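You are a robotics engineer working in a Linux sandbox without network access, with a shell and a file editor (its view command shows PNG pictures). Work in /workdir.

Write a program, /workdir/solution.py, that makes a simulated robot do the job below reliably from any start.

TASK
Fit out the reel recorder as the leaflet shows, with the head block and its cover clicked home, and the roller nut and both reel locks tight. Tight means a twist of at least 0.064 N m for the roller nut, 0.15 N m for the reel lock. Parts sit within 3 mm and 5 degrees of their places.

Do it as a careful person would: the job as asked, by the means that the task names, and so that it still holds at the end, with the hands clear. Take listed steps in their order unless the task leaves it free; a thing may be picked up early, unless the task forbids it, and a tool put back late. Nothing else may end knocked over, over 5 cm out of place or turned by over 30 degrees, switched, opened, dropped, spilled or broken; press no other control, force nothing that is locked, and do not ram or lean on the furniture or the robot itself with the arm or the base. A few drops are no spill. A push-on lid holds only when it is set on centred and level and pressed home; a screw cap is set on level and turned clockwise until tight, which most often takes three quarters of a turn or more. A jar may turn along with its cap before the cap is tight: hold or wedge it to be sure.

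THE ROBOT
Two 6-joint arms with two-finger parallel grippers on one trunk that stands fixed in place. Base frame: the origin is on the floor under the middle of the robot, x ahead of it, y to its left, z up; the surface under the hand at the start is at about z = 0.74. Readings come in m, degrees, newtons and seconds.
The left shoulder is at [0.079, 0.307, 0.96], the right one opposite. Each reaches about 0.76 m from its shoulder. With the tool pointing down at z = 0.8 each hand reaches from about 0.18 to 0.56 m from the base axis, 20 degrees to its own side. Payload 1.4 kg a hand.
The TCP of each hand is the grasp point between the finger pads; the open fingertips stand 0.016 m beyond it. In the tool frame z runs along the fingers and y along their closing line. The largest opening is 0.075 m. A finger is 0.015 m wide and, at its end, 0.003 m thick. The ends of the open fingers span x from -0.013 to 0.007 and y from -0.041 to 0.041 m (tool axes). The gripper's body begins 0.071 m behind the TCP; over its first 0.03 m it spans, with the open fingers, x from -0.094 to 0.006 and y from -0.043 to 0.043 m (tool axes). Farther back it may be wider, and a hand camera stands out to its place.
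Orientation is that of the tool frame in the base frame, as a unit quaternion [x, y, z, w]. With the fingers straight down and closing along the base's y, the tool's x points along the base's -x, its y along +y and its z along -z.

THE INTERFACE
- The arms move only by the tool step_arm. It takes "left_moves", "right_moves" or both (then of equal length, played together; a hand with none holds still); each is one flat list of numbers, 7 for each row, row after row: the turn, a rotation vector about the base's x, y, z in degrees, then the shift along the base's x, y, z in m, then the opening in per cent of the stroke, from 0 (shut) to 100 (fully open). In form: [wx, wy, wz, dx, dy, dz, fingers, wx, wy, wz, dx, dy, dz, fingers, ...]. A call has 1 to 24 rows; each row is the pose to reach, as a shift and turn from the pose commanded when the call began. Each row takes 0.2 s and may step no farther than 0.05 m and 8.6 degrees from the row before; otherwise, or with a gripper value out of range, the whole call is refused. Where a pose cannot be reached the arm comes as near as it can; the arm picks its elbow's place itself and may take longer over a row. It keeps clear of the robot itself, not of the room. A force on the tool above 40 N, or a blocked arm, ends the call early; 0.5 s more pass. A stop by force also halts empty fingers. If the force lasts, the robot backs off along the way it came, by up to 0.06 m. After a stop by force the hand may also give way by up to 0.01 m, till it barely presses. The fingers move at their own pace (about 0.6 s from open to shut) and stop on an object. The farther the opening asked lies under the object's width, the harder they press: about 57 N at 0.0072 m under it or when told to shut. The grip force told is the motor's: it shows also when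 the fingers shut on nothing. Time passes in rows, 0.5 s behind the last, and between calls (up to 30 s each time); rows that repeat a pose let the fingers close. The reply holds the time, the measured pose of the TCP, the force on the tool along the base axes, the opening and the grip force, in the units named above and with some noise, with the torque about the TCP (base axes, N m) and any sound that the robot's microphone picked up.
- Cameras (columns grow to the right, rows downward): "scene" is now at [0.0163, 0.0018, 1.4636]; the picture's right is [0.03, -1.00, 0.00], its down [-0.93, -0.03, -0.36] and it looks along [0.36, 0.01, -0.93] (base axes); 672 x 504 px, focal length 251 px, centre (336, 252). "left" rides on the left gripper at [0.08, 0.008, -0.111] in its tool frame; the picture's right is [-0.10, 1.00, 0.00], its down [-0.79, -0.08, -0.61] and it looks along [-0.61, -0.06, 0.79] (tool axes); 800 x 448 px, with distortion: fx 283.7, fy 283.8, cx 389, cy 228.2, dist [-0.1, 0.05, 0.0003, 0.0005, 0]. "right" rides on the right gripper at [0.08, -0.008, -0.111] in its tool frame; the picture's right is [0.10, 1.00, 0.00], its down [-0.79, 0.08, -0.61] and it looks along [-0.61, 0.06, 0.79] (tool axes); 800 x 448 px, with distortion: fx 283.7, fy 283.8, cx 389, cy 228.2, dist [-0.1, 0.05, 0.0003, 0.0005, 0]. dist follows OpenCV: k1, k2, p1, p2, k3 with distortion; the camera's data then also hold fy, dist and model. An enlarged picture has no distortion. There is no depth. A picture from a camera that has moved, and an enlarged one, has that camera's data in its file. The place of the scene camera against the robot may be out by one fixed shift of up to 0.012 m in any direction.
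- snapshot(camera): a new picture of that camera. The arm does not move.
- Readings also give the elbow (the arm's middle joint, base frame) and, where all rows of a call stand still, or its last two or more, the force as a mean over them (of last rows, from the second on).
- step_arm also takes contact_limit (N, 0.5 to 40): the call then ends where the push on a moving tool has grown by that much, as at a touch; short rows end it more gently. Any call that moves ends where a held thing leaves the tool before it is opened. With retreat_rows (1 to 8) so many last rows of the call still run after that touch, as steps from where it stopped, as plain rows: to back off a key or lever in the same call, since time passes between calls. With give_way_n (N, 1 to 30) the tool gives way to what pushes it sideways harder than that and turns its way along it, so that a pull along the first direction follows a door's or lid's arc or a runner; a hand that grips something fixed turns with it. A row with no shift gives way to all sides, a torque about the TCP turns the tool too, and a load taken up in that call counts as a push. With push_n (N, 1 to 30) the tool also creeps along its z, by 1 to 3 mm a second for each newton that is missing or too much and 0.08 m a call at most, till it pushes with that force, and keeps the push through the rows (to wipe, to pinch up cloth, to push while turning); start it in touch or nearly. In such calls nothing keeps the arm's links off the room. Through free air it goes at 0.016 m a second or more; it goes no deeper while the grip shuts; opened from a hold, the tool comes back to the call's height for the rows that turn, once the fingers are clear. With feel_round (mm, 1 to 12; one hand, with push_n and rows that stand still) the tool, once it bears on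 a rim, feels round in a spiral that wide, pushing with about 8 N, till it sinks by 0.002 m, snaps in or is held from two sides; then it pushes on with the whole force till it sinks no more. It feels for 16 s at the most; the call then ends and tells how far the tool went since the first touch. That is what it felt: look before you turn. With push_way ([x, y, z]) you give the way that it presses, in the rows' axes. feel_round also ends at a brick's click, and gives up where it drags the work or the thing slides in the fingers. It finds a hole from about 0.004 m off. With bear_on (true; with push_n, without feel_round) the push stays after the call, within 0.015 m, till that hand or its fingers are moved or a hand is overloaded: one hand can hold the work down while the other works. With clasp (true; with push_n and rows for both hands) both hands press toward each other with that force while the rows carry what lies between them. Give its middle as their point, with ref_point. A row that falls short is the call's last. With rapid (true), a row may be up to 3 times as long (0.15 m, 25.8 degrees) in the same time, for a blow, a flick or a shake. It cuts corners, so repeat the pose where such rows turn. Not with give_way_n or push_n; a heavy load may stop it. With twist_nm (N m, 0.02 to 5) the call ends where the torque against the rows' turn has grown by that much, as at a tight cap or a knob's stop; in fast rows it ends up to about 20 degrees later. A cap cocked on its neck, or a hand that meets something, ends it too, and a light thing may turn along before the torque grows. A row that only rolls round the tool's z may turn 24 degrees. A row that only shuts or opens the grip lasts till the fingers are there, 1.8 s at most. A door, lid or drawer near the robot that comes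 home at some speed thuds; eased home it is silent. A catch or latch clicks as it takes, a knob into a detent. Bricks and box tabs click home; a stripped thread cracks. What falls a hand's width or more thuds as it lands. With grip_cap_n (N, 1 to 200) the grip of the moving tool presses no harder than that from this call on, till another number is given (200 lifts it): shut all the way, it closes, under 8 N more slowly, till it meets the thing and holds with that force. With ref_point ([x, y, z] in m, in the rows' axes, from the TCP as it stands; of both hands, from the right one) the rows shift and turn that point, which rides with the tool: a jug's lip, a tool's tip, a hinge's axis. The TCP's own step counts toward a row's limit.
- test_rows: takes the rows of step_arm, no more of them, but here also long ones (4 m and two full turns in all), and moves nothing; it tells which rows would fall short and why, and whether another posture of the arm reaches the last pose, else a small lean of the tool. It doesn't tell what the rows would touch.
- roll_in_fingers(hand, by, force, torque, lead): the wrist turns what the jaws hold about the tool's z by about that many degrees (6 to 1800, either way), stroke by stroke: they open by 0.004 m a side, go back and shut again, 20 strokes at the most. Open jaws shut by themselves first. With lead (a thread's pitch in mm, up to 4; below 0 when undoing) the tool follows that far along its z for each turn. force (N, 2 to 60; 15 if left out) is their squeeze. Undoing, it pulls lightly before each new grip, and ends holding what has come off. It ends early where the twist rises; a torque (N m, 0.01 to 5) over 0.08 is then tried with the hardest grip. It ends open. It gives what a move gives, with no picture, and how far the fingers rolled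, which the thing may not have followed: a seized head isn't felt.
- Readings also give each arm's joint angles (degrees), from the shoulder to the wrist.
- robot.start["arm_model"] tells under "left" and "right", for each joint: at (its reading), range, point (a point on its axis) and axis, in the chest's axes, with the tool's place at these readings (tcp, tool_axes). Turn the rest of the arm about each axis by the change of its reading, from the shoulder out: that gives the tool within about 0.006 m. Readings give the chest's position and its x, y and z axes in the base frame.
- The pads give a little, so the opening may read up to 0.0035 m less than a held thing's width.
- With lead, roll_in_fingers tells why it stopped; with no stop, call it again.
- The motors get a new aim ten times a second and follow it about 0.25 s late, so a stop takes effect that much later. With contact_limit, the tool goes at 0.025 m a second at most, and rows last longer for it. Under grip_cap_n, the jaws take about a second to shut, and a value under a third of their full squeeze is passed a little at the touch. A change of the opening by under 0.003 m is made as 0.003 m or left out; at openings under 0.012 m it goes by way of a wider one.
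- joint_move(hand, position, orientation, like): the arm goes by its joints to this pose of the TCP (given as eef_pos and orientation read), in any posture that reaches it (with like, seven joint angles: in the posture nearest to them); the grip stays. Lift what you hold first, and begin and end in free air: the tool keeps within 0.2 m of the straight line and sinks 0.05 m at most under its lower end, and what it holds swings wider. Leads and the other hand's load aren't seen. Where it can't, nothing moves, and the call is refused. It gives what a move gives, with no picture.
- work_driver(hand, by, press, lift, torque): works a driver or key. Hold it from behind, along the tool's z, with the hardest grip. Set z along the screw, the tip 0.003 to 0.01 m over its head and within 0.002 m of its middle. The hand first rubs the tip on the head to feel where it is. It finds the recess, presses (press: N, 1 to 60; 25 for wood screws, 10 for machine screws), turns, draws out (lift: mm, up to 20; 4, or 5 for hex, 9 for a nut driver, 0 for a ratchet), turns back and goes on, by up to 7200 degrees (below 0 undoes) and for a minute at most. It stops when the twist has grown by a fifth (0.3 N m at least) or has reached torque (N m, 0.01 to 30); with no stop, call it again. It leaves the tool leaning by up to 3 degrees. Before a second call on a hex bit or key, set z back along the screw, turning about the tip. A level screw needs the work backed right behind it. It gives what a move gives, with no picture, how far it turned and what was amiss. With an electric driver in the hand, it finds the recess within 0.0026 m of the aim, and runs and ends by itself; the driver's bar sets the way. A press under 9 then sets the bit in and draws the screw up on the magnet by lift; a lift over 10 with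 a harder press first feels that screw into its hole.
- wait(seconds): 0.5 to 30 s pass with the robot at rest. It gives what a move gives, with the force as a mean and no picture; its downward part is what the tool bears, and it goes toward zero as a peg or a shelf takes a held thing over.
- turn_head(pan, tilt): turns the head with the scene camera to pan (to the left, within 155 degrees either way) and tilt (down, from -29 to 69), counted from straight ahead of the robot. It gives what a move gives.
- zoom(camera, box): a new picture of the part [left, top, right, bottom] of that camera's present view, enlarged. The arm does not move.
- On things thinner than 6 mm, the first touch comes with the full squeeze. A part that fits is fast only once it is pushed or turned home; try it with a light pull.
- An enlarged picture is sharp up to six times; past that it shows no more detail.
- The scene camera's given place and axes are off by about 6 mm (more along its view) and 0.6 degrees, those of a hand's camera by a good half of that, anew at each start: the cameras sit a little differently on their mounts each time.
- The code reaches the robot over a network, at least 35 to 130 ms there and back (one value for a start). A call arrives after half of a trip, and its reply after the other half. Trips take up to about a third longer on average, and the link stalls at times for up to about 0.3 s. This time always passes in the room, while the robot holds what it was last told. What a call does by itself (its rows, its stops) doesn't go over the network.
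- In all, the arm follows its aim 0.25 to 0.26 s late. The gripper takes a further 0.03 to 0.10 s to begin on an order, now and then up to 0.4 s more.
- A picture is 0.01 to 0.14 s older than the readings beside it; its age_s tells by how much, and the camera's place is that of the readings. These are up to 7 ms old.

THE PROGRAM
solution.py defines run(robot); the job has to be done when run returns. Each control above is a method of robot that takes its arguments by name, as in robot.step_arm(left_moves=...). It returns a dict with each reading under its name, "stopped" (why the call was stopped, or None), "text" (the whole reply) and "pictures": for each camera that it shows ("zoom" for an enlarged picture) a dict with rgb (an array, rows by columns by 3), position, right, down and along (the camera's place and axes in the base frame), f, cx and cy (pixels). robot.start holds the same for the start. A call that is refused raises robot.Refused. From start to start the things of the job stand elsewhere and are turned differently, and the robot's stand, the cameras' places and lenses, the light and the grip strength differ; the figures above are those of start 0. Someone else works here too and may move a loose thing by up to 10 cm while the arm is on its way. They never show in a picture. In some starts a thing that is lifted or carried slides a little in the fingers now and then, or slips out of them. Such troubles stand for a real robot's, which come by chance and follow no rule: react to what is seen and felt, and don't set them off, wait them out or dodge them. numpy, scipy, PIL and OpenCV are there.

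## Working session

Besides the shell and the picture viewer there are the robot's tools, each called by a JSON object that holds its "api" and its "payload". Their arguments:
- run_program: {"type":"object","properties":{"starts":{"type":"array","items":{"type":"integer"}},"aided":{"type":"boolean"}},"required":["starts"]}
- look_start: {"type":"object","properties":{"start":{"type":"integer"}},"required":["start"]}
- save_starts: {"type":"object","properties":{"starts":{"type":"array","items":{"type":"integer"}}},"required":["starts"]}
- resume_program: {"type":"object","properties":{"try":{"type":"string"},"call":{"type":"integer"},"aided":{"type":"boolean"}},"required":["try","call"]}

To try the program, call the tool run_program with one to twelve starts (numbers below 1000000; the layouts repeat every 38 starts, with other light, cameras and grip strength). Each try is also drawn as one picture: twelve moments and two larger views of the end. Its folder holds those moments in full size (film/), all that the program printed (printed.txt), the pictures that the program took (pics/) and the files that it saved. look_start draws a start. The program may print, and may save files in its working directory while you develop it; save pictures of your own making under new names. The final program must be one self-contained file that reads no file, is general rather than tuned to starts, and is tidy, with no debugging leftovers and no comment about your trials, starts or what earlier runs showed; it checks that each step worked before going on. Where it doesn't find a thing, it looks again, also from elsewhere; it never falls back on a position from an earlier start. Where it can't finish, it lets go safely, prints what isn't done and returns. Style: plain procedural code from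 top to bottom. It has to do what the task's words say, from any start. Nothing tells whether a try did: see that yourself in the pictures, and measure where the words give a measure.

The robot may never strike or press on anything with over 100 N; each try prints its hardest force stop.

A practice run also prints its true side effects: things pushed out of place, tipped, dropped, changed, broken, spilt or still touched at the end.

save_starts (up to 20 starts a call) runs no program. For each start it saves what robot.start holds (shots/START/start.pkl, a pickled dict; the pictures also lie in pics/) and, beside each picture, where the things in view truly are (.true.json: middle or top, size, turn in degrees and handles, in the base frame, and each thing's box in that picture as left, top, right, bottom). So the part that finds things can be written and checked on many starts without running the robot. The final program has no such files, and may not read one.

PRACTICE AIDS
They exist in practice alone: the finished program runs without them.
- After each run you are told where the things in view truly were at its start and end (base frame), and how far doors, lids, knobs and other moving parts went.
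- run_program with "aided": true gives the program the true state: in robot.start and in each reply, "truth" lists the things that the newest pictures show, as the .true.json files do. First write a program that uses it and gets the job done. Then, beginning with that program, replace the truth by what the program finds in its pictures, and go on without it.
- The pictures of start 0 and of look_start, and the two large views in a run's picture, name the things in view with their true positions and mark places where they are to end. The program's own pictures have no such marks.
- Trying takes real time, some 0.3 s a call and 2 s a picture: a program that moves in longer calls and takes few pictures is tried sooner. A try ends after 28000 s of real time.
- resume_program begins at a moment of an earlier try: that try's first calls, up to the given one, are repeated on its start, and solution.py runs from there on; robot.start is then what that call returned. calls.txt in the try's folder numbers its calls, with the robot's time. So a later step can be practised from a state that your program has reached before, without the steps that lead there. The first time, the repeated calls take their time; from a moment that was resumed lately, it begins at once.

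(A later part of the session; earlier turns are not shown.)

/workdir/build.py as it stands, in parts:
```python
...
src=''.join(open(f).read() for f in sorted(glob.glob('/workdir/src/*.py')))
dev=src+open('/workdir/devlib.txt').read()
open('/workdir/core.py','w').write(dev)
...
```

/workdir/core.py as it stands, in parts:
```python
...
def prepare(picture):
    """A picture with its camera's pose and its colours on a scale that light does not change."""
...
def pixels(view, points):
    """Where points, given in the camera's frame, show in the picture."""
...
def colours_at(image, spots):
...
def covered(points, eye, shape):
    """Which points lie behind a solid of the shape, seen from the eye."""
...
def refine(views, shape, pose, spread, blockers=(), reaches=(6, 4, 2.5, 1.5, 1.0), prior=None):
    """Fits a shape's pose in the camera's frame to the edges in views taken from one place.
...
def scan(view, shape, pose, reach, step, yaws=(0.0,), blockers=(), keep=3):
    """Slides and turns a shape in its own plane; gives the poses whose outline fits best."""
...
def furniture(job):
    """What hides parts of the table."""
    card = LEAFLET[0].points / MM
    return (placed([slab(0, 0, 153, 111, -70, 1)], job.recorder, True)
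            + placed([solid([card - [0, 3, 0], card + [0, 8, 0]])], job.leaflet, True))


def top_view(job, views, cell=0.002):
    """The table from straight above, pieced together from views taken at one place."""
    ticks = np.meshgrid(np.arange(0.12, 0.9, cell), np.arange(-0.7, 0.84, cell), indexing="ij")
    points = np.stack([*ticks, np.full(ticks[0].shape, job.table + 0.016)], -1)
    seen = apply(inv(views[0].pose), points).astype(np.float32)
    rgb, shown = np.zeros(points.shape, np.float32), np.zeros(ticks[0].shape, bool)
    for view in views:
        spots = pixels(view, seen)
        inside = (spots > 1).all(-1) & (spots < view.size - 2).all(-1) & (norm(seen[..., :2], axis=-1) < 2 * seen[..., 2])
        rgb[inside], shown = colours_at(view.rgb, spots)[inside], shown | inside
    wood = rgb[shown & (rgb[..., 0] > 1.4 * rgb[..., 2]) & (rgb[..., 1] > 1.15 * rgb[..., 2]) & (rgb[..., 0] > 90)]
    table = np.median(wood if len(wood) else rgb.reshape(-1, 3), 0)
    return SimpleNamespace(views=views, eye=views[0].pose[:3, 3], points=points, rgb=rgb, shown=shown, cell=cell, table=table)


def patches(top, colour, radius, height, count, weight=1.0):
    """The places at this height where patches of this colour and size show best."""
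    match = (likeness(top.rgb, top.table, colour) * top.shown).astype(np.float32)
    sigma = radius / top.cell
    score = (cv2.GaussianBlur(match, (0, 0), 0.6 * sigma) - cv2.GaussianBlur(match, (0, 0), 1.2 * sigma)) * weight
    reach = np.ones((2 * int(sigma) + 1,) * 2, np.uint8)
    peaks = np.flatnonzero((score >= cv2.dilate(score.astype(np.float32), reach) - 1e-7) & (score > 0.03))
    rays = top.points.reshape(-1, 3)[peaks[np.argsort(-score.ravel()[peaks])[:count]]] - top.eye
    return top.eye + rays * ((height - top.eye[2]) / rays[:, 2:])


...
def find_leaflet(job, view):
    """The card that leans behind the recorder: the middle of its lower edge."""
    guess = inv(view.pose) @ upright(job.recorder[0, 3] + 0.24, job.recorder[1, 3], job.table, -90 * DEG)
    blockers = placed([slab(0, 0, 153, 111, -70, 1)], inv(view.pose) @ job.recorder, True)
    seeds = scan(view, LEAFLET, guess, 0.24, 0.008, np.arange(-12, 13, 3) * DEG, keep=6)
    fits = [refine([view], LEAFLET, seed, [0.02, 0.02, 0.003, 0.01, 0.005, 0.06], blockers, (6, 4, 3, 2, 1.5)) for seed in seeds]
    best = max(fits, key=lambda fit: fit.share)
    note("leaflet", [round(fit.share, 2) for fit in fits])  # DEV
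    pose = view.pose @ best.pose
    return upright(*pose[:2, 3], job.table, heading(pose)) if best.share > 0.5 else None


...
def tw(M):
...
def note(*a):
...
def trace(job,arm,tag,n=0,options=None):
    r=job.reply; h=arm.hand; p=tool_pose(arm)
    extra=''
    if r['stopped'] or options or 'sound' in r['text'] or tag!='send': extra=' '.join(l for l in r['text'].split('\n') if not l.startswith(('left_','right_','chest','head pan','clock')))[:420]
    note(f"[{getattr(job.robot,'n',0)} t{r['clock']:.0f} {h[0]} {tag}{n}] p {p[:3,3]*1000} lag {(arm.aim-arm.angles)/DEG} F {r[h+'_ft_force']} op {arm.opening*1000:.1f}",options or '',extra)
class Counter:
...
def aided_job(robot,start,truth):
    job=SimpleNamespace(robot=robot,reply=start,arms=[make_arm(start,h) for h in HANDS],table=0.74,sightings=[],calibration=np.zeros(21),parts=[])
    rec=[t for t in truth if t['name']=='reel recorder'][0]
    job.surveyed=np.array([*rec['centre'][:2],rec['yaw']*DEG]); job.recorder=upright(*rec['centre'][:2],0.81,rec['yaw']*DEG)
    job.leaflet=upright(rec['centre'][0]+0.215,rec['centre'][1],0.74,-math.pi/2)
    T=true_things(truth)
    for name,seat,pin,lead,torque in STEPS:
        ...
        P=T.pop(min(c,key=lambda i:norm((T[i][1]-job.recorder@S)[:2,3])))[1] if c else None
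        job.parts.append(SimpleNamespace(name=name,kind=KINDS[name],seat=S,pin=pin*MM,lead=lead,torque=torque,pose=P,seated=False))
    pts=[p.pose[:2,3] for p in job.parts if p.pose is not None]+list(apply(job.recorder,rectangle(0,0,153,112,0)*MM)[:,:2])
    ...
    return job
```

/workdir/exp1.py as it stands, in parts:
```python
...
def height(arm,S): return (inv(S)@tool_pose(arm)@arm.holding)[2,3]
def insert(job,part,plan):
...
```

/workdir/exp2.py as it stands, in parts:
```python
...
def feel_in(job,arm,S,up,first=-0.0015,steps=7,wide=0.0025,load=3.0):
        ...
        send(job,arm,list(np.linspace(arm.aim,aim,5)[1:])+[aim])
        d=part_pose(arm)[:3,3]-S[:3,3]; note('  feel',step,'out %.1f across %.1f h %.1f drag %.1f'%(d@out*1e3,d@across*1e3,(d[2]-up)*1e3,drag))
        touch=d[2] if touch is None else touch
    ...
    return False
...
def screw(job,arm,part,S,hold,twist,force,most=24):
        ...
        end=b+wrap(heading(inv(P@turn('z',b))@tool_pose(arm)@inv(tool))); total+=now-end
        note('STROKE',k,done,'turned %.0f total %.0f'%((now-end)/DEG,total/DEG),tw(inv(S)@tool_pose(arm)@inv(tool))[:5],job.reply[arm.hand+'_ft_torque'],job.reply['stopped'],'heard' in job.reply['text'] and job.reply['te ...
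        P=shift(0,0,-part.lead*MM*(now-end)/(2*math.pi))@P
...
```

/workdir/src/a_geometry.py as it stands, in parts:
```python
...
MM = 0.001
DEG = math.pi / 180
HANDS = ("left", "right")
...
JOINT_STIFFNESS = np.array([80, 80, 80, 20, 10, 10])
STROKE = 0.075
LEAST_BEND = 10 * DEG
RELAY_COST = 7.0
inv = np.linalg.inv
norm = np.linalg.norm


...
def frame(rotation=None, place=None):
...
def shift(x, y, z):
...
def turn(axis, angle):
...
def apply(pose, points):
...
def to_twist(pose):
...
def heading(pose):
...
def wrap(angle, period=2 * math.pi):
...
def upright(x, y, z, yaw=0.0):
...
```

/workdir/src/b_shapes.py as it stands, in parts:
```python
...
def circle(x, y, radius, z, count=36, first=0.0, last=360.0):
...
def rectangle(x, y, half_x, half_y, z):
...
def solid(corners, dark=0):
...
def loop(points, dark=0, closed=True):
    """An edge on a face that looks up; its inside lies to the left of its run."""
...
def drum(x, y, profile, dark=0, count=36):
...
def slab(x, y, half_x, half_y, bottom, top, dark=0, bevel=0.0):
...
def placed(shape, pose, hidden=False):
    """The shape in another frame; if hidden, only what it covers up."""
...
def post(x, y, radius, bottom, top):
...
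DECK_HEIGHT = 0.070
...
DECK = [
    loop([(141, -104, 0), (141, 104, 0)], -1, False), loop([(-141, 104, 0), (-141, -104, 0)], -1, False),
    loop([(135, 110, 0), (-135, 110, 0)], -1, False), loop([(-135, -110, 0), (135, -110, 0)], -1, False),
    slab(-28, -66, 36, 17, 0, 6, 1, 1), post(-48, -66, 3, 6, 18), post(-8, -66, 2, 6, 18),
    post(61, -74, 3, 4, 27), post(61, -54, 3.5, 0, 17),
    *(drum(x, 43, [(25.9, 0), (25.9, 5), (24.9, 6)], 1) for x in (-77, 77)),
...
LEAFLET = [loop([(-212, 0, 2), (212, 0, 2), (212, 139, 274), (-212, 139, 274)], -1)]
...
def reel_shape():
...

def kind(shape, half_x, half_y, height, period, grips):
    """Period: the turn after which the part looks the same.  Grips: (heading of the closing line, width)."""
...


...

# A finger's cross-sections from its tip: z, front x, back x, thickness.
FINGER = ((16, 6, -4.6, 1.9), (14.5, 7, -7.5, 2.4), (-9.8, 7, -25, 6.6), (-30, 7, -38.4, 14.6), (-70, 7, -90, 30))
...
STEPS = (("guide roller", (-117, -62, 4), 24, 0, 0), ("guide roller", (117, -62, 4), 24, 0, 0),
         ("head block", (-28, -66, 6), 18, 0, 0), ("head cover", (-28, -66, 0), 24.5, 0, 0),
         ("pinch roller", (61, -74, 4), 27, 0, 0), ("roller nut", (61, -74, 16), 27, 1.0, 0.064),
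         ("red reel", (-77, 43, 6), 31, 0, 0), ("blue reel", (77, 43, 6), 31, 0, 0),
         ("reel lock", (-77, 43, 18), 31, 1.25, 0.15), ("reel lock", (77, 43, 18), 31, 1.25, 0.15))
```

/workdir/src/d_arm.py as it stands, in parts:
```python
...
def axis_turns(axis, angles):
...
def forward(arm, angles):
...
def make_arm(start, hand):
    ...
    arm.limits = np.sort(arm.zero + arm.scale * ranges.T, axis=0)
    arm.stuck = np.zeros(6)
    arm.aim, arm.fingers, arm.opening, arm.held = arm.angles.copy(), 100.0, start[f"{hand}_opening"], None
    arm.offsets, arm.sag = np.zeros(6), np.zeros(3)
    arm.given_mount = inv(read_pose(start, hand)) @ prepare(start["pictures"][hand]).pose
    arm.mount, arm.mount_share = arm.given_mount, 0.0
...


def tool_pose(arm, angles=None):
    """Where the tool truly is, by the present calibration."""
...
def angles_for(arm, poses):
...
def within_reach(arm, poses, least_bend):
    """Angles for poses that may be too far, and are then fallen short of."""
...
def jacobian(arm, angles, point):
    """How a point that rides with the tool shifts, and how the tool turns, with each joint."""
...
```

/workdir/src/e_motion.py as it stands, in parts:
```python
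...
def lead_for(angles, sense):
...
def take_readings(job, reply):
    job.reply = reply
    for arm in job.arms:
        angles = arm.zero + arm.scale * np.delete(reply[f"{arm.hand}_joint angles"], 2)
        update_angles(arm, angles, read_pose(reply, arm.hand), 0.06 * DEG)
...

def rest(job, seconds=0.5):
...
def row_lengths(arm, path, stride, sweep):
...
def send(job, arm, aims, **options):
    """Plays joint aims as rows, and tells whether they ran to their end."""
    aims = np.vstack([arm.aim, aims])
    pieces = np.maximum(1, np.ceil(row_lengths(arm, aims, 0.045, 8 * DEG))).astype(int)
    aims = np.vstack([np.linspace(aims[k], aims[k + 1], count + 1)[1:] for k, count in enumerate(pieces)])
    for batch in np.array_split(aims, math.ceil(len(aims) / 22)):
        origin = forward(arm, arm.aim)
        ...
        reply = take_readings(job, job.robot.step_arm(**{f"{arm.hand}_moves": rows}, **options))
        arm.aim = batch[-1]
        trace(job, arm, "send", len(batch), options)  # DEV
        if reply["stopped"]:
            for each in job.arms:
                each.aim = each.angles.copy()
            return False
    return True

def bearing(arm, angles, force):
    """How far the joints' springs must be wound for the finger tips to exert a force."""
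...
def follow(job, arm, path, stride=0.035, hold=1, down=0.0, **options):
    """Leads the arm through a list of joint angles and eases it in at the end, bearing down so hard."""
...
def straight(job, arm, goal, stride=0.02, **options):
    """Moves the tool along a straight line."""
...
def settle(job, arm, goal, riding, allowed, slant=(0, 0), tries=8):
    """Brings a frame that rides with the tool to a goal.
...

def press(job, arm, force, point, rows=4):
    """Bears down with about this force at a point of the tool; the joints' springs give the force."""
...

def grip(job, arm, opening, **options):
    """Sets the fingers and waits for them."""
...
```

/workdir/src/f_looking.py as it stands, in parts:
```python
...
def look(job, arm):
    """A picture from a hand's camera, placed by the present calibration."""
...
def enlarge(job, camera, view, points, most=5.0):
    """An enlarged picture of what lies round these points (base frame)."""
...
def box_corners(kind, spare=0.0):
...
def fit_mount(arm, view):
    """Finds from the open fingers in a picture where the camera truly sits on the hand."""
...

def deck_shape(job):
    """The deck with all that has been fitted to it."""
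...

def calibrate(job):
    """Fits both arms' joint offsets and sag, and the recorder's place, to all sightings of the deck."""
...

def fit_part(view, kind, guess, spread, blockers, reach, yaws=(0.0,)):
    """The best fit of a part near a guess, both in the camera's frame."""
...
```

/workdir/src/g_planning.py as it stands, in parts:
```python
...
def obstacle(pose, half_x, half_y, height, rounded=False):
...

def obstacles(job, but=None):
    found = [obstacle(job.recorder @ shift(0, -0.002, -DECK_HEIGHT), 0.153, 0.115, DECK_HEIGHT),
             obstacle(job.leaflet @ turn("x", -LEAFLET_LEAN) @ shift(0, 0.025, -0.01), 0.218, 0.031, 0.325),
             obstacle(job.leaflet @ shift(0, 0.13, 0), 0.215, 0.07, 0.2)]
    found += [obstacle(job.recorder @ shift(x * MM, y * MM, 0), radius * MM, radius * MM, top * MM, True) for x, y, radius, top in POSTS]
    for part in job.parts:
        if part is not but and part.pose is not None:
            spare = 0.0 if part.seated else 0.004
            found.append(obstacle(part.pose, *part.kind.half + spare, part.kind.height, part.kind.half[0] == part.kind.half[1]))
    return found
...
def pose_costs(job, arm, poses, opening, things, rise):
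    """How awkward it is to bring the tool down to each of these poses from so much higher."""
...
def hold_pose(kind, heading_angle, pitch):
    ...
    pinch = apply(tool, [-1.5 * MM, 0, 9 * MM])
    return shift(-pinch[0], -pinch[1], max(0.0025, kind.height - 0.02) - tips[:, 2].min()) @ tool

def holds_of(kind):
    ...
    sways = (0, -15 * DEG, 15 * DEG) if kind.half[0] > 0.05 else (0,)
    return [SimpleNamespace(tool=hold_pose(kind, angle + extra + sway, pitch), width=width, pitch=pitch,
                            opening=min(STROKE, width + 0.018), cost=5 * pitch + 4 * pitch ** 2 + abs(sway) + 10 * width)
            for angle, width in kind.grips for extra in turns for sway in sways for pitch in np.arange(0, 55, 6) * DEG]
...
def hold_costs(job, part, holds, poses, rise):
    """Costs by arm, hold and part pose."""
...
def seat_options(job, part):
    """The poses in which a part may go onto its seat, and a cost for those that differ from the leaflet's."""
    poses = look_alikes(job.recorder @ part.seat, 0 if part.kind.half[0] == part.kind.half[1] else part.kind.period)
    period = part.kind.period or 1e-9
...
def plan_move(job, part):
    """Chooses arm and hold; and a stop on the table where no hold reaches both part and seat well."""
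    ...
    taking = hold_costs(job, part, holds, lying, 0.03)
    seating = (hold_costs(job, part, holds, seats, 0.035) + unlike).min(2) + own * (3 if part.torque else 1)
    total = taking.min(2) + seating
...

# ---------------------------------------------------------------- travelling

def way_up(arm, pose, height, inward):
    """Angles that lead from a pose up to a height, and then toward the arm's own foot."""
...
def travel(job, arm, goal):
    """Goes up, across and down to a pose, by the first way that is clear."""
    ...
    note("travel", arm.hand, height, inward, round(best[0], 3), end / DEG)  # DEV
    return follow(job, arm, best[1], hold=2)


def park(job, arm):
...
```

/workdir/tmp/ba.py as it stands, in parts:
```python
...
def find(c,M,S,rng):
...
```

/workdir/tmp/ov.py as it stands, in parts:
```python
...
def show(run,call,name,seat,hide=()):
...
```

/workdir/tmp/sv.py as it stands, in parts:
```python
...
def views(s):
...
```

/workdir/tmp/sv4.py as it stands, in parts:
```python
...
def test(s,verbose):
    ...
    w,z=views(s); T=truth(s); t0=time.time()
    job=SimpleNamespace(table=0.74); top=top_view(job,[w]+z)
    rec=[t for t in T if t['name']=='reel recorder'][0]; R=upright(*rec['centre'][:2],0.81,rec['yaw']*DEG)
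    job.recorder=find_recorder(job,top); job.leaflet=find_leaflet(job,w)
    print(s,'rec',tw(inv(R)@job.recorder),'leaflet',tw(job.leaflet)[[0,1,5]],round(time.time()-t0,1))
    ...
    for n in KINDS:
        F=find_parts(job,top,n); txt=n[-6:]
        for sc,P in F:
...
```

```bash
cd /workdir && cat runs/0*/log.txt | grep -o "op [0-9.]* .*" | sed -E 's/op [0-9.]+ //; s/\{[^}]*\}//; s/(left|right) joints allow a turn about the tool.s z of: \[[^]]*\]//; s/[0-9.]+/N/g; s/left|right/H/g' | sort | uniq -c | sort -rn | cut -c1-330 | head -30; sed -n 55,112p runs/011_start10/log.txt | cut -c1-200
```

```text
   2565  
     89   stops so far: N
     40   stops so far: N, the hardest at N N
     23  H hand out of reach, approached as far as the arm can: row N (row N: joint N at its end (N is at the shoulder); short by N m and N degrees) 
     18   stopped in row N (H hand): the torque grew by the amount asked; the commanded pose is now the measured one
      8   stops so far: N stopped in row N (H hand): the arm was blocked; the commanded pose is now the measured one
      6  stops so far: N
      4  H hand out of reach, approached as far as the arm can: row N (row N: joint N at its end (N is at the shoulder); short by N m and N degrees)  stops so far: N, the hardest at N N
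      4   the H tool went since the first touch: [N, N, N]
      4   stops so far: N, the hardest at N N stopped in row N (H hand): the torque grew by the amount asked; the commanded pose is now the measured one
      3  H hand out of reach, approached as far as the arm can: row N (row N: the arm would meet the robot's body; short by N m and N degrees) 
      2  fingers rolled: N strokes: N stopped: the jaws are shut, and hold nothing
      2   the H tool went since the first touch: [N, -N, -N]
      2   the H tool went since the first touch: [-N, N, -N] heard: snap stopped in row N (H hand): it sank and bears again, or is held from two sides; the commanded pose is now the measured one
      2   stops so far: N stopped in row N (H hand): the torque grew by the amount asked; the commanded pose is now the measured one
      2   stopped in row N (H hand): the held thing H the tool; the commanded pose is now the measured one
      2   heard: snap
      1  stops so far: N, the hardest at N N
      1  fingers rolled: N strokes: N stopped: the grip shut on nothing
      1  H hand out of reach, approached as far as the arm can: row N (row N: the arm can't take that pose from this posture; short by N m and N degrees) 
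      1   stops so far: N, the hardest at N N stopped in row N (H hand): the held thing H the tool; the commanded pose is now the measured one
      1   stops so far: N, the hardest at N N stopped in row N (H hand): the force on the tool passed its limit at N N (the readings are from after the stop); the commanded pose is now the measured one
      1   stops so far: N stopped in row N (H hand): the arm was blocked (hand on something outside); the commanded pose is now the measured one
[37 t65 l send3] p [326.18 608.34 765.7 ] lag [-0.08 -0.13 -0.12 -0.53  0.06 -0.33] F [-0.6, -1.2, -0.3] op 27.9 {'grip_cap_n': 30} left joints allow a turn about the tool's z of: [120.0, -120.0]
[38 t66 l gripped0] p [326.18 608.34 765.7 ] lag [-0.08 -0.13 -0.12 -0.53  0.06 -0.33] F [-2.4, -0.8, -0.5] op 27.9  
grip force 25.5
[39 t68 l send5] p [325.45 607.19 794.04] lag [-0.38 -1.65 -1.1   0.74  0.02  0.72] F [-0.9, 0.7, -4.2] op 27.9  
  pic 13 (call 41) snapshot {'camera': 'left'}
  pic 14 (call 42) zoom {'camera': 'left', 'box': [300, 166, 469, 261]}
  held 0.81 323 [ 0.23 -1.43 -0.93  0.27 -0.91  0.  ] [0.05 0.12 0.14 0.3  0.35 0.01]
travel left 0.17 0 0.01 [-27.66  21.31  89.15  73.55   0.28  35.22]
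[43 t73 l send13] p [414.11 371.89 915.35] lag [ 0.02 -1.59  1.02 -0.98  0.35  0.92] F [8.4, 1.1, 0.4] op 27.9  
[44 t76 l send12] p [347.53 174.98 881.35] lag [-0.21  0.66  0.91 -0.9   0.32  0.71] F [-0.5, -0.6, 2.9] op 27.9  
  pic 15 (call 46) snapshot {'camera': 'left'}
  pic 16 (call 47) zoom {'camera': 'left', 'box': [301, 168, 468, 261]}
  held 0.79 327 [-0.02  0.06  0.05  0.62  0.29 -0.  ] [0.05 0.13 0.14 0.35 0.33 0.01]
  deck left 0.95 337 [ 1.01  2.11 -0.02  0.13  0.2  -0.16] [0.11 0.12 0.19 0.16 0.13 0.06]
  part rel seat [ 0.99 -0.02 47.6   0.84  0.83  0.17]
[48 t79 l send6] p [345.9  175.08 862.33] lag [-0.29  0.99  0.53 -0.66 -0.6  -0.36] F [-0.1, 0.5, 3.2] op 27.9  
  pic 17 (call 50) snapshot {'camera': 'left'}
  pic 18 (call 51) zoom {'camera': 'left', 'box': [301, 168, 468, 261]}
  held 0.82 328 [ 0.01 -0.12 -0.11 -0.61 -0.29 -0.  ] [0.05 0.12 0.14 0.3  0.37 0.01]
  deck left 0.97 326 [ 0.27  1.43  0.17 -0.09  0.28 -0.04] [0.11 0.12 0.18 0.16 0.12 0.06]
  part rel seat [-0.06  0.31 28.07 -0.66 -0.07  0.08]
  settle 0 [ 0.71 -0.62 -1.07  0.56  0.35 -0.07]
[52 t82 l send5] p [345.93 175.76 858.91] lag [-0.07  0.65 -0.16 -0.15  0.52  0.5 ] F [-1.4, 0.6, 0.9] op 27.9  
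  settle 1 [ 0.73 -0.62  1.92  0.58 -0.44  1.39]
[53 t84 l send5] p [346.85 175.14 860.41] lag [ 0.05 -1.27 -0.24  0.08  0.64  0.57] F [2.0, -2.2, -2.3] op 27.9  
  settle 2 [ 0.33 -0.14  0.41  0.96 -0.19  2.72]
[54 t86 l send5] p [346.54 175.51 858.95] lag [ 0.05  1.53 -0.08 -0.07  0.14 -0.05] F [0.1, 1.5, 3.1] op 27.9  
[54 t86 l dipped0] p [346.54 175.51 858.95] lag [ 0.05  1.53 -0.08 -0.07  0.14 -0.05] F [0.1, 1.5, 3.1] op 27.9  left joints allow a turn about the tool's z of: [80.0, -160.0]
  => dipped [-0.47  0.81 25.12 -0.43  0.7  -2.83]
[55 t87 l send5] p [346.56 175.93 858.72] lag [-0.07  1.56  0.28 -0.34  0.38 -0.03] F [-2.5, 1.5, 3.9] op 27.9  
  feel -1 out -1.2 across 0.5 h 1.9 drag 0.5
[56 t89 l send5] p [346.64 178.   854.59] lag [ 0.41  0.79  0.34 -0.16 -0.16  0.14] F [-0.1, -0.7, 2.0] op 27.9  
  feel 0 out -2.2 across 2.4 h -2.3 drag 0.5
ENTERED pinch roller 0 [ 0.54  3.21 20.74  0.13  1.19 -2.35]
[57 t91 l send9] p [346.36 176.63 847.03] lag [-0.09  2.39  2.79 -4.03 -0.25 -0.31] F [3.3, -2.1, 13.7] op 27.9  
[57 t91 l down0] p [346.36 176.63 847.03] lag [-0.09  2.39  2.79 -4.03 -0.25 -0.31] F [3.3, -2.1, 13.7] op 27.9  left joints allow a turn about the tool's z of: [80.0, -160.0]
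  => down [-0.08  2.18 13.17  0.37  0.44 -2.33]
[58 t93 l send5] p [346.16 176.66 835.15] lag [ 0.15  2.91  1.68 -1.47  1.45  0.21] F [-2.0, 0.0, 11.9] op 27.9  
[58 t93 l press 80] p [346.16 176.66 835.15] lag [ 0.15  2.91  1.68 -1.47  1.45  0.21] F [-2.0, 0.0, 11.9] op 27.9  left joints allow a turn about the tool's z of: [80.0, -160.0]
  => press 8 [-0.25  2.14  1.3  -0.14  0.24 -2.33]
[59 t95 l send5] p [345.84 176.63 835.01] lag [ 0.17  4.18  2.4  -2.09  2.47  0.22] F [0.4, -0.8, 17.7] op 27.9  
[59 t95 l press 140] p [345.84 176.63 835.01] lag [ 0.17  4.18  2.4  -2.09  2.47  0.22] F [0.4, -0.8, 17.7] op 27.9  left joints allow a turn about the tool's z of: [80.0, -160.0]
  => press 14 [-0.56  2.25  1.17 -0.14  0.28 -2.38]
[60 t96 l send5] p [345.76 176.85 834.91] lag [ 0.13  5.35  3.25 -2.8   3.32  0.32] F [-0.2, 0.1, 23.9] op 27.9  
[60 t96 l press 200] p [345.76 176.85 834.91] lag [ 0.13  5.35  3.25 -2.8   3.32  0.32] F [-0.2, 0.1, 23.9] op 27.9  left joints allow a turn about the tool's z of: [80.0, -160.0]
  => press 20 [-0.55  2.51  1.06 -0.06  0.34 -2.26]
[61 t98 l send5] p [342.66 178.55 831.24] lag [ 0.14  6.1   3.67 -3.44  4.19  0.27] F [0.9, -1.0, 26.7] op 27.9  
[61 t98 l press 260] p [342.66 178.55 831.24] lag [ 0.14  6.1   3.67 -3.44  4.19  0.27] F [0.9, -1.0, 26.7] op 27.9  left joints allow a turn about the tool's z of: [80.0, -160.0]
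  => press 26 [-2.8   5.64 -2.61  0.66  0.87 -2.36]
[62 t100 l send4] p [346.46 177.16 835.33] lag [ 0.11  0.31 -0.04  0.01  0.04  0.15] F [0.4, -0.4, 1.6] op 27.9  
[62 t100 l eased0] p [346.46 177.16 835.33] lag [ 0.11  0.31 -0.04  0.01  0.04  0.15] F [0.4, -0.4, 1.6] op 27.9  left joints allow a turn about the tool's z of: [80.0, -160.0]
  => eased [ 0.3   2.45  1.48 -0.14  0.09 -2.31]
  pic 19 (call 63) snapshot {'camera': 'left'}
  pic 20 (call 64) zoom {'camera': 'left', 'box': [301, 168, 468, 261]}
  held 0.75 329 [ 0.02  0.12  1.15  1.26 -0.63 -0.  ] [0.05 0.13 0.14 0.31 0.3  0.01]
  deck left 0.9 300 [-0.67  0.83  0.6   0.4   0.27  0.29] [0.13 0.13 0.3  0.27 0.12 0.07]
  part rel seat [ 0.44  2.04  2.65  1.41 -0.84 -2.62]
SEATED pinch roller call 64 [ 0.44  2.04  2.65  1.41 -0.84 -2.62]
```

```bash
cd /workdir && python3 - <<'E'
s=open('src/b_shapes.py').read()
a=s.index('def kind(shape'); b=s.index("# A finger's cross-sections")
s=s[:a]+'''def kind(shape, size, period, grips, low, colour, ring):
    """Size: half length, half width and height.  Period: the turn after which the part looks the same.
    Grips: (heading of the closing line, width).  Low: the finger tips' height over the part's foot.
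    The colour shows on a ring of this radius on the top.
    """
    return SimpleNamespace(shape=shape, half=np.array(size[:2]) * MM, height=size[2] * MM, round=size[0] == size[1], period=period * DEG,
                           grips=[(angle * DEG, width * MM) for angle, width in grips], low=low * MM, colour=colour, ring=ring)


# Colours are given against the table's, as logarithms: lightness, red over green, blue over green.
WOOD, BLACK = (0, 0, 0), (-1.65, -0.17, 0.3)
KINDS = {
    "guide roller": kind(
        [drum(0, 0, [(11.25, 0), (11.25, 3.3)]), drum(0, 0, [(9.6, 2), (9.6, 13)], None, 16),
         drum(0, 0, [(11.25, 11.9), (11.25, 16)]), loop(circle(0, 0, 3.2, 16, 20))],
        (11, 11, 16), 0, [(0, 22)], 2.5, (-0.6, 0.1, -0.9), 7.5),
    "pinch roller": kind(
        [drum(0, 0, [(14.35, 0), (14.35, 12)], 1), loop(circle(0, 0, 6.75, 12, 24), -1), loop(circle(0, 0, 3.3, 12, 20))],
        (14, 14, 12), 0, [(0, 28)], 2.5, BLACK, 10.5),
    "roller nut": kind(
        [drum(0, 0, [(10.45, 0), (10.45, 13.5)]), loop(circle(0, 0, 10.25, 14)), loop(circle(0, 0, 3.3, 14, 20))],
        (10, 10, 14), 0, [(0, 20)], 3.5, (0.1, -0.17, 0.29), 7),
    "reel lock": kind(
        [drum(0, 0, [(14.75, 0), (14.75, 17.5)]), loop(circle(0, 0, 14.4, 18), -1), loop(circle(0, 0, 4.25, 18, 20), 1)],
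        (14.4, 14.4, 18), 0, [(0, 28.5)], 4.5, (0.36, -0.21, 0.35), 9.5),
    "head block": kind(
        [slab(0, 1.6, 30, 10.4, 0, 19), loop(rectangle(0, 1.6, 30, 10.4, 19)), slab(0, -11, 23, 3, 3, 16, None),
         loop(circle(-20, 0, 3.33, 19, 20), 1), loop(circle(20, 0, 2.35, 19, 16), 1)],
        (30, 14, 19), 360, [(90, 26), (0, 60)], 4.5, (-0.6, -0.77, -0.15), 7.5),
    "head cover": kind(
        [slab(0, 0, 39.5, 20.5, 0, 32, 1), loop(rectangle(0, 0, 34, 6.25, 32), -1)],
        (39.5, 20.5, 32), 180, [(90, 41)], 12, (-1.3, -0.14, 0.27), 16),
    "red reel": kind(reel_shape(), (64, 64, 12), 180, [(0, 47)], 2.5, (-0.55, 0.87, 0.19), 15),
    "blue reel": kind(reel_shape(), (64, 64, 12), 180, [(0, 45)], 2.5, (-0.5, -0.7, 0.87), 15),
}
PLAIN_REEL = [loop(circle(0, 0, 64.2, 12, 72)), drum(0, 0, [(64, 0), (64, 12)], None)]

'''+s[b:]
s=s.replace('''         ("reel lock", (-77, 43, 18), 31, 1.25, 0.15), ("reel lock", (77, 43, 18), 31, 1.25, 0.15))''','''         ("reel lock", (-77, 43, 18), 31, 1.25, 0.15), ("reel lock", (77, 43, 18), 31, 1.25, 0.15))
THREAD_TURNS = 6''')
open('src/b_shapes.py','w').write(s)

s=open('src/d_arm.py').read()
s=s.replace('''    arm.stuck = np.zeros(6)
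''','''    arm.stuck, arm.adrift = np.zeros(6), False
''')
s+='''

def held_pose(arm):
    return tool_pose(arm) @ arm.holding
'''
open('src/d_arm.py','w').write(s)

s=open('src/e_motion.py').read()
s=s.replace('''    job.reply = reply
''','''    job.reply = reply
    job.clicked = job.clicked or "snap" in reply["text"] or "click" in reply["text"]
''')
s=s.replace('''    aims = np.vstack([arm.aim, aims])
    pieces = np.maximum(1, np.ceil(row_lengths(arm, aims, 0.045, 8 * DEG))).astype(int)
    aims = np.vstack([np.linspace(aims[k], aims[k + 1], count + 1)[1:] for k, count in enumerate(pieces)])
    for batch in np.array_split(aims, math.ceil(len(aims) / 22)):''','''    aims = np.vstack([arm.aim, np.clip(aims, arm.limits[0] + 0.5 * DEG, arm.limits[1] - 0.5 * DEG)])
    while (lengths := row_lengths(arm, aims, 0.047, 8.2 * DEG)).max() > 1:
        long = np.flatnonzero(lengths > 1)
        aims = np.insert(aims, long + 1, (aims[long] + aims[long + 1]) / 2, 0)
    for batch in np.array_split(aims[1:], math.ceil((len(aims) - 1) / 24)):''')
s=s.replace('''        arm.aim = batch[-1]
''','''        arm.aim, arm.adrift = batch[-1], arm.adrift or "out of reach" in reply["text"]
''')
s=s.replace('''                each.aim = each.angles.copy()
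''','''                each.aim, each.adrift = each.angles.copy(), False
''')
s=s.replace('''def bearing(arm''','''def take_bearings(job, arm):
    """After a row fell short the commanded pose is unknown: sets it anew, in free air."""
    pose = forward(arm, arm.angles)
    try:
        reply = job.robot.joint_move(hand=arm.hand, position=pose[:3, 3].tolist(), like=list(job.reply[f"{arm.hand}_joint angles"]),
                                     orientation=Rotation.from_matrix(pose[:3, :3]).as_quat().tolist())
    except job.robot.Refused:
        return
    arm.aim, arm.adrift = arm.angles.copy(), False
    take_readings(job, reply)
    trace(job, arm, "bearings")  # DEV


def bearing(arm''')
a=s.index('def press(job'); b=s.index('def grip(job')
s=s[:a]+'''def press(job, arm, angles, force):
    """Bears down with about this force where the arm has these angles; the joints' springs give the force."""
    wound = bearing(arm, angles, [0, 0, -force])
    aim = angles + wound + lead_for(angles, np.clip(wound * JOINT_STIFFNESS / 0.3, -1, 1)) * (force > 0)
    return send(job, arm, list(np.linspace(arm.aim, aim, 4)[1:]) + [aim] * 2)


def grip(job, arm, opening, **options):
    """Sets the fingers and waits for them, while the arm pushes no way."""
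    arm.fingers = float(np.clip(100 * opening / STROKE, 0, 100))
    send(job, arm, [arm.angles] * (3 if opening else 6), **options)
'''
open('src/e_motion.py','w').write(s)

s=open('src/g_planning.py').read()
s=s.replace('''        if part is not but and part.pose is not None:
            spare = 0.0 if part.seated else 0.004
            found.append(obstacle(part.pose, *part.kind.half + spare, part.kind.height, part.kind.half[0] == part.kind.half[1]))''','''        pose, spare = (job.recorder @ part.seat, 0.0) if part.seated else (part.pose, 0.004)
        if part is not but and pose is not None:
            found.append(obstacle(pose, *part.kind.half + spare, part.kind.height, part.kind.round))''')
s=s.replace("max(0.0025, kind.height - 0.02)","kind.low")
s=s.replace("0 if part.kind.half[0] == part.kind.half[1] else part.kind.period","0 if part.kind.round else part.kind.period")
s=s.replace(" + own * (3 if part.torque else 1)"," + own")
s=s.replace('''    return follow(job, arm, best[1], hold=2)
''','''    done = follow(job, arm, best[1], hold=2)
    if done and arm.adrift:
        take_bearings(job, arm)
        done = follow(job, arm, [end], hold=2)
    return done
''')
s+='''

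def make_room(job, arm):
    for other in job.arms:
        if other is not arm:
            park(job, other)
'''
s=s.replace('''def way_up(''','''def way_up(''')
s=s.replace('''

# ---------------------------------------------------------------- travelling''','''

def plan_strokes(job, part):
    """Chooses arm, hold and the first and last heading for the longest strokes round a threaded post."""
    holds, headings = holds_of(part.kind), np.arange(0, 360, 5) * DEG
    poses = job.recorder @ part.seat @ axis_turns(2, headings)
    best = None
    for arm, by_hold in zip(job.arms, hold_costs(job, part, holds, poses, 0.015)):
        for hold, costs in zip(holds, by_hold):
            rolls = angles_for(arm, poses @ hold.tool)[:, 5]
            for first in np.flatnonzero(np.isfinite(costs)):
                run = (first - np.arange(41)) % len(poses)
                smooth = np.r_[True, np.abs(np.diff(rolls[run])) < 20 * DEG].cumprod()
                spans = np.arange(41) * 5 * DEG
                total = np.maximum.accumulate(costs[run]) + hold.cost + 25 / (spans + 0.01) + 1e3 * (1 - smooth)
                if best is None or total.min() < best.cost:
                    best = SimpleNamespace(arm=arm, hold=hold, first=headings[first], span=spans[total.argmin()], cost=total.min())
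    return best


# ---------------------------------------------------------------- travelling''')
open('src/g_planning.py','w').write(s)

s=open('src/f_looking.py').read()
a=s.index('def deck_shape'); b=s.index('def calibrate(job)')
s=s[:a]+'''def plain_shape(kind):
    """A reel may turn and is a mere drum when it is not the thing looked for."""
    return PLAIN_REEL if kind.round and kind.period else kind.shape


def deck_shape(job):
    """The deck with all that has been fitted to it."""
    return DECK + [piece for part in job.parts if part.seated for piece in placed(plain_shape(part.kind), part.seat)]


def sight_deck(job, view, reach=0.0, blockers=()):
    """Fits the deck in a hand's picture, in the camera's frame; None where it does not show."""
    shape, guess, blockers = deck_shape(job), inv(view.pose) @ job.recorder, view.hand + list(blockers)
    fit = refine([view], shape, guess, [0.02] * 3 + [0.06] * 3, blockers, (10, 8, 6, 4, 2.5, 1.5, 1))
    if reach and fit.share < 0.8:
        for seed in scan(view, shape, guess, reach, 0.003, np.arange(-6, 7, 3) * DEG, blockers):
            other = refine([view], shape, seed, [0.02] * 3 + [0.06] * 3, blockers, (10, 8, 6, 4, 2.5, 1.5, 1))
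            fit = max(fit, other, key=lambda each: each.share)
    note("  deck", round(fit.share, 2), fit.count, tw(inv(guess) @ fit.pose), fit.doubt * [1e3, 1e3, 1e3, 57, 57, 57])  # DEV
    return fit if fit.share > 0.55 and fit.count > 60 else None


'''+s[b:]
a=s.index('def calibrate(job)'); b=s.index('def fit_part')
s=s[:a]+'''def calibrate(job, arm, view, fit):
    """Adds a sighting of the deck, and fits both arms' joint offsets and sag and the recorder's place to all of them."""
    job.sightings.append((arm, arm.angles.copy(), fit))
    spread = np.r_[[0.01, 0.01, 2 * DEG], 2 * ([1.5 * DEG] * 6 + [0.001, 0.001, 0.006])]

    def use(values):
        x, y, yaw = job.surveyed + values[:3] * spread[:3]
        job.recorder = upright(x, y, job.table + DECK_HEIGHT, yaw)
        for each, own in zip(job.arms, (values * spread)[3:].reshape(2, 9)):
            each.offsets, each.sag = own[:6], own[6:]

    def misses(values):
        use(values)
        found = [to_twist(inv(tool_pose(each, angles)) @ job.recorder @ inv(each.mount @ seen.pose))
                 / np.hypot([0.001] * 3 + [0.3 * DEG] * 3, seen.doubt[[0, 0, 2, 3, 3, 5]]) for each, angles, seen in job.sightings]
        return np.concatenate(found + [values])

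    job.calibration = least_squares(misses, job.calibration, loss="soft_l1", f_scale=2.0, max_nfev=8).x
    use(job.calibration)
    view.pose = tool_pose(arm) @ arm.mount


def likeness(colours, table, colour):
    """How well colours match one that is given against the table's."""
    ratio = np.log((colours + 2) / (table + 2))
    tints = np.stack([ratio.mean(-1), ratio[..., 0] - ratio[..., 1], ratio[..., 2] - ratio[..., 1]], -1)
    return np.exp(-0.5 * (((tints - colour) / (np.array([0.3, 0.1, 0.1]) + 0.17 * np.abs(colour))) ** 2).sum(-1))


def top_colour(view, kind, pose):
    """The colour of a part's top, if it has this pose in the camera's frame."""
    return np.median(colours_at(view.rgb, pixels(view, apply(pose, circle(0, 0, kind.ring, kind.height / MM)[None] * MM)))[0], 0)


def fit_part(view, kind, guess, spread, blockers, reach, yaws=(0.0,)):
    """The best fit of a part near a guess, both in the camera's frame."""
    seeds = [guess] + scan(view, kind.shape, guess, reach, max(0.0007, reach / 12), yaws, blockers)
    spread = [*spread[:5], spread[5] if kind.period else 1e-4]
    fits = [refine([view], kind.shape, seed, spread, blockers, (4, 3, 2, 1.5, 1, 0.6, 0.4)) for seed in seeds]
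    return max(fits, key=lambda fit: fit.share)
'''
open('src/f_looking.py','w').write(s)
E
cat > src/h_survey.py <<'E'


# ---------------------------------------------------------------- finding things on the table

def recorder_body(job):
    return placed([slab(0, 0, 153, 111, -70, 1)], job.recorder, True)


def furniture(job):
    """What hides parts of the table."""
    card = LEAFLET[0].points / MM
    return (recorder_body(job) + placed(deck_shape(job), job.recorder, True)
            + placed([solid([card - [0, 3, 0], card + [0, 8, 0]])], job.leaflet, True))


def top_view(job, views, cell=0.002):
    """The table from straight above, pieced together from views taken at one place."""
    ticks = np.meshgrid(np.arange(0.12, 0.9, cell), np.arange(-0.7, 0.84, cell), indexing="ij")
    points = np.stack([*ticks, np.full(ticks[0].shape, job.table + 0.016)], -1)
    seen = apply(inv(views[0].pose), points).astype(np.float32)
    rgb, shown = np.zeros(points.shape, np.float32), np.zeros(ticks[0].shape, bool)
    for view in views:
        spots = pixels(view, seen)
        inside = (spots > 1).all(-1) & (spots < view.size - 2).all(-1) & (norm(seen[..., :2], axis=-1) < 2 * seen[..., 2])
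        rgb[inside], shown = colours_at(view.rgb, spots)[inside], shown | inside
    wood = rgb[shown & (rgb[..., 0] > 1.4 * rgb[..., 2]) & (rgb[..., 1] > 1.15 * rgb[..., 2]) & (rgb[..., 0] > 90)]
    table = np.median(wood if len(wood) else rgb.reshape(-1, 3), 0)
    return SimpleNamespace(views=views, eye=views[0].pose[:3, 3], points=points, rgb=rgb, shown=shown, cell=cell, table=table)


def patches(top, colour, radius, height, count, weight=1.0):
    """The places at this height where patches of this colour and size show best."""
    match = (likeness(top.rgb, top.table, colour) * top.shown).astype(np.float32)
    sigma = radius / top.cell
    score = (cv2.GaussianBlur(match, (0, 0), 0.6 * sigma) - cv2.GaussianBlur(match, (0, 0), 1.2 * sigma)) * weight
    peaks = np.flatnonzero((score >= cv2.dilate(score, np.ones((2 * int(sigma) + 1,) * 2, np.uint8))) & (score > 0.02))
    rays = top.points.reshape(-1, 3)[peaks[np.argsort(-score.ravel()[peaks])[:count]]] - top.eye
    return top.eye + rays * ((height - top.eye[2]) / rays[:, 2:])


def sharpest(views, place):
    """Of the enlarged views, the one that has a place nearest to its middle; else the plain one."""
    off_middle = [np.abs(pixels(view, apply(inv(view.pose), place)) / view.size - 0.5).max() for view in views[1:]]
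    return views[np.argmin([0.47] + off_middle)]


def find_recorder(job, view):
    """Fits the deck where it last stood, or else to each pair of dark discs that could be its turntables."""
    shape, into = deck_shape(job), inv(view.pose)

    def best_of(seeds):
        fits = [refine([view], shape, seed, [0.01, 0.01, 0.008, 0.01, 0.01, 0.05], (), (6, 4, 3, 2.5, 2, 1.5, 1)) for seed in seeds]
        note("recorder", [round(fit.share, 2) for fit in fits])  # DEV
        return max((fit for fit in fits if fit.share > 0.6), key=lambda fit: fit.share, default=None)

    if job.recorder is not None:
        guess = into @ job.recorder
        best = best_of([guess]) or best_of(scan(view, shape, guess, 0.12, 0.004, np.arange(-30, 31, 3) * DEG, keep=6))
    else:
        discs = patches(top_view(job, [view]), BLACK, 0.028, job.table + DECK_HEIGHT + 0.006, 14)[:, :2]
        best = best_of(into @ upright(*(one + two) / 2, job.table + DECK_HEIGHT, math.atan2(*(two - one)[::-1])) @ shift(0, -0.043, 0)
                       for one, two in itertools.permutations(discs, 2) if abs(norm(two - one) - 0.154) < 0.012)
    return best and view.pose @ best.pose


def find_leaflet(job, view):
    """The card that leans behind the recorder: the middle of its lower edge."""
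    into = inv(view.pose)
    guess = into @ upright(job.recorder[0, 3] + 0.24, job.recorder[1, 3], job.table, -90 * DEG)
    fits = [refine([view], LEAFLET, seed, [0.02, 0.02, 0.003, 0.01, 0.005, 0.06], placed(recorder_body(job), into), (6, 4, 3, 2, 1.5))
            for seed in scan(view, LEAFLET, guess, 0.24, 0.008, np.arange(-12, 13, 3) * DEG, keep=6)]
    best = max(fits, key=lambda fit: fit.share)
    note("leaflet", [round(fit.share, 2) for fit in fits])  # DEV
    pose = view.pose @ best.pose
    return upright(*pose[:2, 3], job.table, heading(pose)) if best.share > 0.45 else None


def find_parts(job, top, kind, blockers=()):
    """What may be parts of one kind on the table, as (sureness, kind, pose)."""
    radius, into = math.sqrt(kind.half.prod()), inv(top.views[0].pose)
    blockers = placed(furniture(job), into) + list(blockers)
    bare = cv2.GaussianBlur((likeness(top.rgb, top.table, WOOD) > 0.2).astype(np.float32), (0, 0), (radius + 0.01) / top.cell)
    places = patches(top, kind.colour, radius, job.table + kind.height, 14, bare)
    found = []
    for place in places[~covered(apply(into, places), np.zeros(3), blockers)][:5]:
        view, yaws = sharpest(top.views, place), np.arange(0, kind.period or 1e-9, 6 * DEG)
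        fit = fit_part(view, kind, into @ upright(*place[:2], job.table), [0.01, 0.01, 0.004, 0.01, 0.01, 0.06], blockers, 0.004 + radius / 2, yaws)
        match = likeness(top_colour(view, kind, fit.pose), top.table, kind.colour)
        pose = view.pose @ fit.pose
        ray = pose[:3, 3] - top.eye
        foot = top.eye + ray * (job.table - top.eye[2]) / ray[2]
        found.append((fit.share * match ** 0.25 * min(1, fit.count / 25), kind, upright(*foot, heading(pose))))
    return found


def assign(job, top, parts, blockers=()):
    """Gives each of these parts the surest find of its kind that lies on no other part."""
    finds = [find for name in {part.name for part in parts} for find in find_parts(job, top, KINDS[name], blockers)]
    for part in parts:
        part.pose = None
    for sureness, kind, pose in sorted(finds, key=lambda find: -find[0]):
        taken = any(norm((other.pose - pose)[:2, 3]) < 0.8 * (other.kind.half.min() + kind.half.min())
                    for other in job.parts if other.pose is not None and not other.seated)
        part = next((part for part in parts if part.kind is kind and part.pose is None), None)
        if part and sureness > 0.5 and not taken:
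            part.pose = pose
            note("found", part.name, round(sureness, 2), tw(pose)[[0, 1, 5]])  # DEV


def scene_view(job):
    """A picture from the head, with both arms out of the way."""
    for arm in job.arms:
        park(job, arm)
    view = prepare(job.robot.snapshot(camera="scene")["pictures"]["scene"])
    view.pose = job.scene_fix @ view.pose
    return view


def aim_head(job, pan, tilt):
    take_readings(job, job.robot.turn_head(pan=pan, tilt=tilt))


def survey_furniture(job):
    """Finds the recorder and the leaflet."""
    for pose in HEAD_POSES:
        aim_head(job, *pose)
        view = scene_view(job)
        seen = find_recorder(job, view)
        if seen is not None:
            job.recorder = upright(*seen[:2, 3], job.table + DECK_HEIGHT, heading(seen))
            level = shift(0, 0, job.recorder[2, 3] - seen[2, 3])
            job.scene_fix, view.pose = level @ job.scene_fix, level @ view.pose
            job.leaflet = find_leaflet(job, view)
            if job.leaflet is not None:
                return True
    return False


def survey_parts(job, parts):
    view = scene_view(job)
    tiles = [enlarge(job, "scene", view, rectangle(x, y, 0.125, 0.19, job.table)) for x in (0.26, 0.48, 0.7) for y in (-0.44, -0.1, 0.24, 0.58)]
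    assign(job, top_view(job, [view] + tiles), parts)


def loose_parts(job):
    return [part for part in job.parts if not part.seated and all(arm.held is not part for arm in job.arms)]


def lookout(job, arm, bearing_angle, distance, height, roll=0.0, pitch=0.0):
    """A picture from a hand that is held this far out from its arm's foot."""
    make_room(job, arm)
    travel(job, arm, upright(*arm.base[:2], job.table + height, bearing_angle) @ shift(distance, 0, 0) @ turn("z", roll) @ turn("y", math.pi - pitch))
    rest(job)
    return look(job, arm)


def find_again(job, part):
    """Looks over the whole table for all loose parts; then with the hands' cameras, also behind the recorder."""
    survey_parts(job, loose_parts(job))
    for arm, angle in itertools.product(job.arms, (0, 25, 50, -30)):
        if part.pose is None:
            view = lookout(job, arm, angle * DEG * (1 if arm.hand == "right" else -1), 0.43, 0.22, pitch=10 * DEG)
            assign(job, top_view(job, [view]), [other for other in loose_parts(job) if other.pose is None], view.hand)
    return part.pose is not None


def calibrate_arms(job):
    """Shows the deck to each hand from several sides; all that the head has seen then moves with the recorder."""
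    before = job.recorder
    job.surveyed, job.sightings, job.calibration[:3] = np.array([*before[:2, 3], heading(before)]), [], 0
    for arm in job.arms:
        toward = job.recorder[:2, 3] - arm.base[:2]
        for nearer, roll, pitch in ((0, 0, 0), (0.06, 60, 0), (0, -50, 10), (0.03, 0, 25), (0.08, 0, 10), (0.03, 30, 10), (0.03, -25, 0)):
            if sum(sighting[0] is arm for sighting in job.sightings) < 4:
                view = lookout(job, arm, math.atan2(toward[1], toward[0]), min(norm(toward) - 0.03, 0.42) - nearer, 0.18, roll * DEG, pitch * DEG)
                if arm.mount_share < 0.9 and not arm.held:
                    fit_mount(arm, view)
                    view.pose = tool_pose(arm) @ arm.mount
                fit = sight_deck(job, view, 0.035, held_blockers(arm))
                if fit:
                    calibrate(job, arm, view, fit)
        note("CALIB", arm.hand, arm.offsets / DEG, arm.sag * 1000, round(arm.mount_share, 2), tw(job.recorder))  # DEV
    change = job.recorder @ inv(before)
    job.scene_fix, job.leaflet = change @ job.scene_fix, change @ job.leaflet
    return all(any(sighting[0] is arm for sighting in job.sightings) for arm in job.arms)


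def follow_recorder(job):
    """Looks from the head whether the recorder has been moved, and if so measures it anew."""
    seen = find_recorder(job, scene_view(job))
    if seen is not None and (norm((seen - job.recorder)[:2, 3]) > 0.006 or abs(wrap(heading(seen) - heading(job.recorder))) > 2 * DEG):
        job.recorder = upright(*seen[:2, 3], job.table + DECK_HEIGHT, heading(seen))
        calibrate_arms(job)
E
cat > src/i_handling.py <<'E'


# ---------------------------------------------------------------- taking a part up and setting it down

def held_blockers(arm):
    return placed(plain_shape(arm.held.kind), inv(arm.mount) @ arm.holding, True) if arm.held else []


def see_lying(job, arm, part, reach):
    """Measures a part on the table from the hand above it."""
    kind, view = part.kind, look(job, arm)
    close = enlarge(job, arm.hand, view, apply(part.pose, box_corners(kind, reach + 0.004)))
    blockers, guess = view.hand + placed(furniture(job), inv(view.pose)), inv(view.pose) @ part.pose
    yaws = np.arange(-9, 10, 3) * DEG if kind.period else (0.0,)
    flips = (0, math.pi) if kind.period > math.pi else (0,)
    fits = [fit_part(close, kind, guess @ turn("z", flip), [0.01, 0.01, 0.004, 0.015, 0.015, 0.06], blockers, reach, yaws) for flip in flips]
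    fit = max(fits, key=lambda each: each.share)
    match = likeness(top_colour(close, kind, fit.pose), top_view(job, [view], 0.006).table, kind.colour)
    pose = view.pose @ fit.pose
    note("  lying", part.name, [round(each.share, 2) for each in fits], fit.count, "match", round(match, 2), tw(inv(part.pose) @ pose), "z", round(pose[2, 3], 4))  # DEV
    if fit.share < 0.5 or match < 0.02:
        return False
    part.pose = upright(*pose[:3, 3], heading(pose))
    return True


def see_held(job, arm, view):
    """Measures how the part lies in the fingers; looks farther round if it has slid."""
    kind = arm.held.kind
    close = enlarge(job, arm.hand, view, apply(held_pose(arm), box_corners(kind, 0.008)))
    guess, spread = inv(arm.mount) @ arm.holding, [0.003] * 3 + [0.05] * 3
    fit = fit_part(close, kind, guess, spread, view.hand, 0.003)
    if fit.share < 0.7:
        for tip in (-20, -10, 0, 10, 20):
            other = fit_part(close, kind, inv(arm.mount) @ turn("y", tip * DEG) @ arm.holding, spread, view.hand, 0.01)
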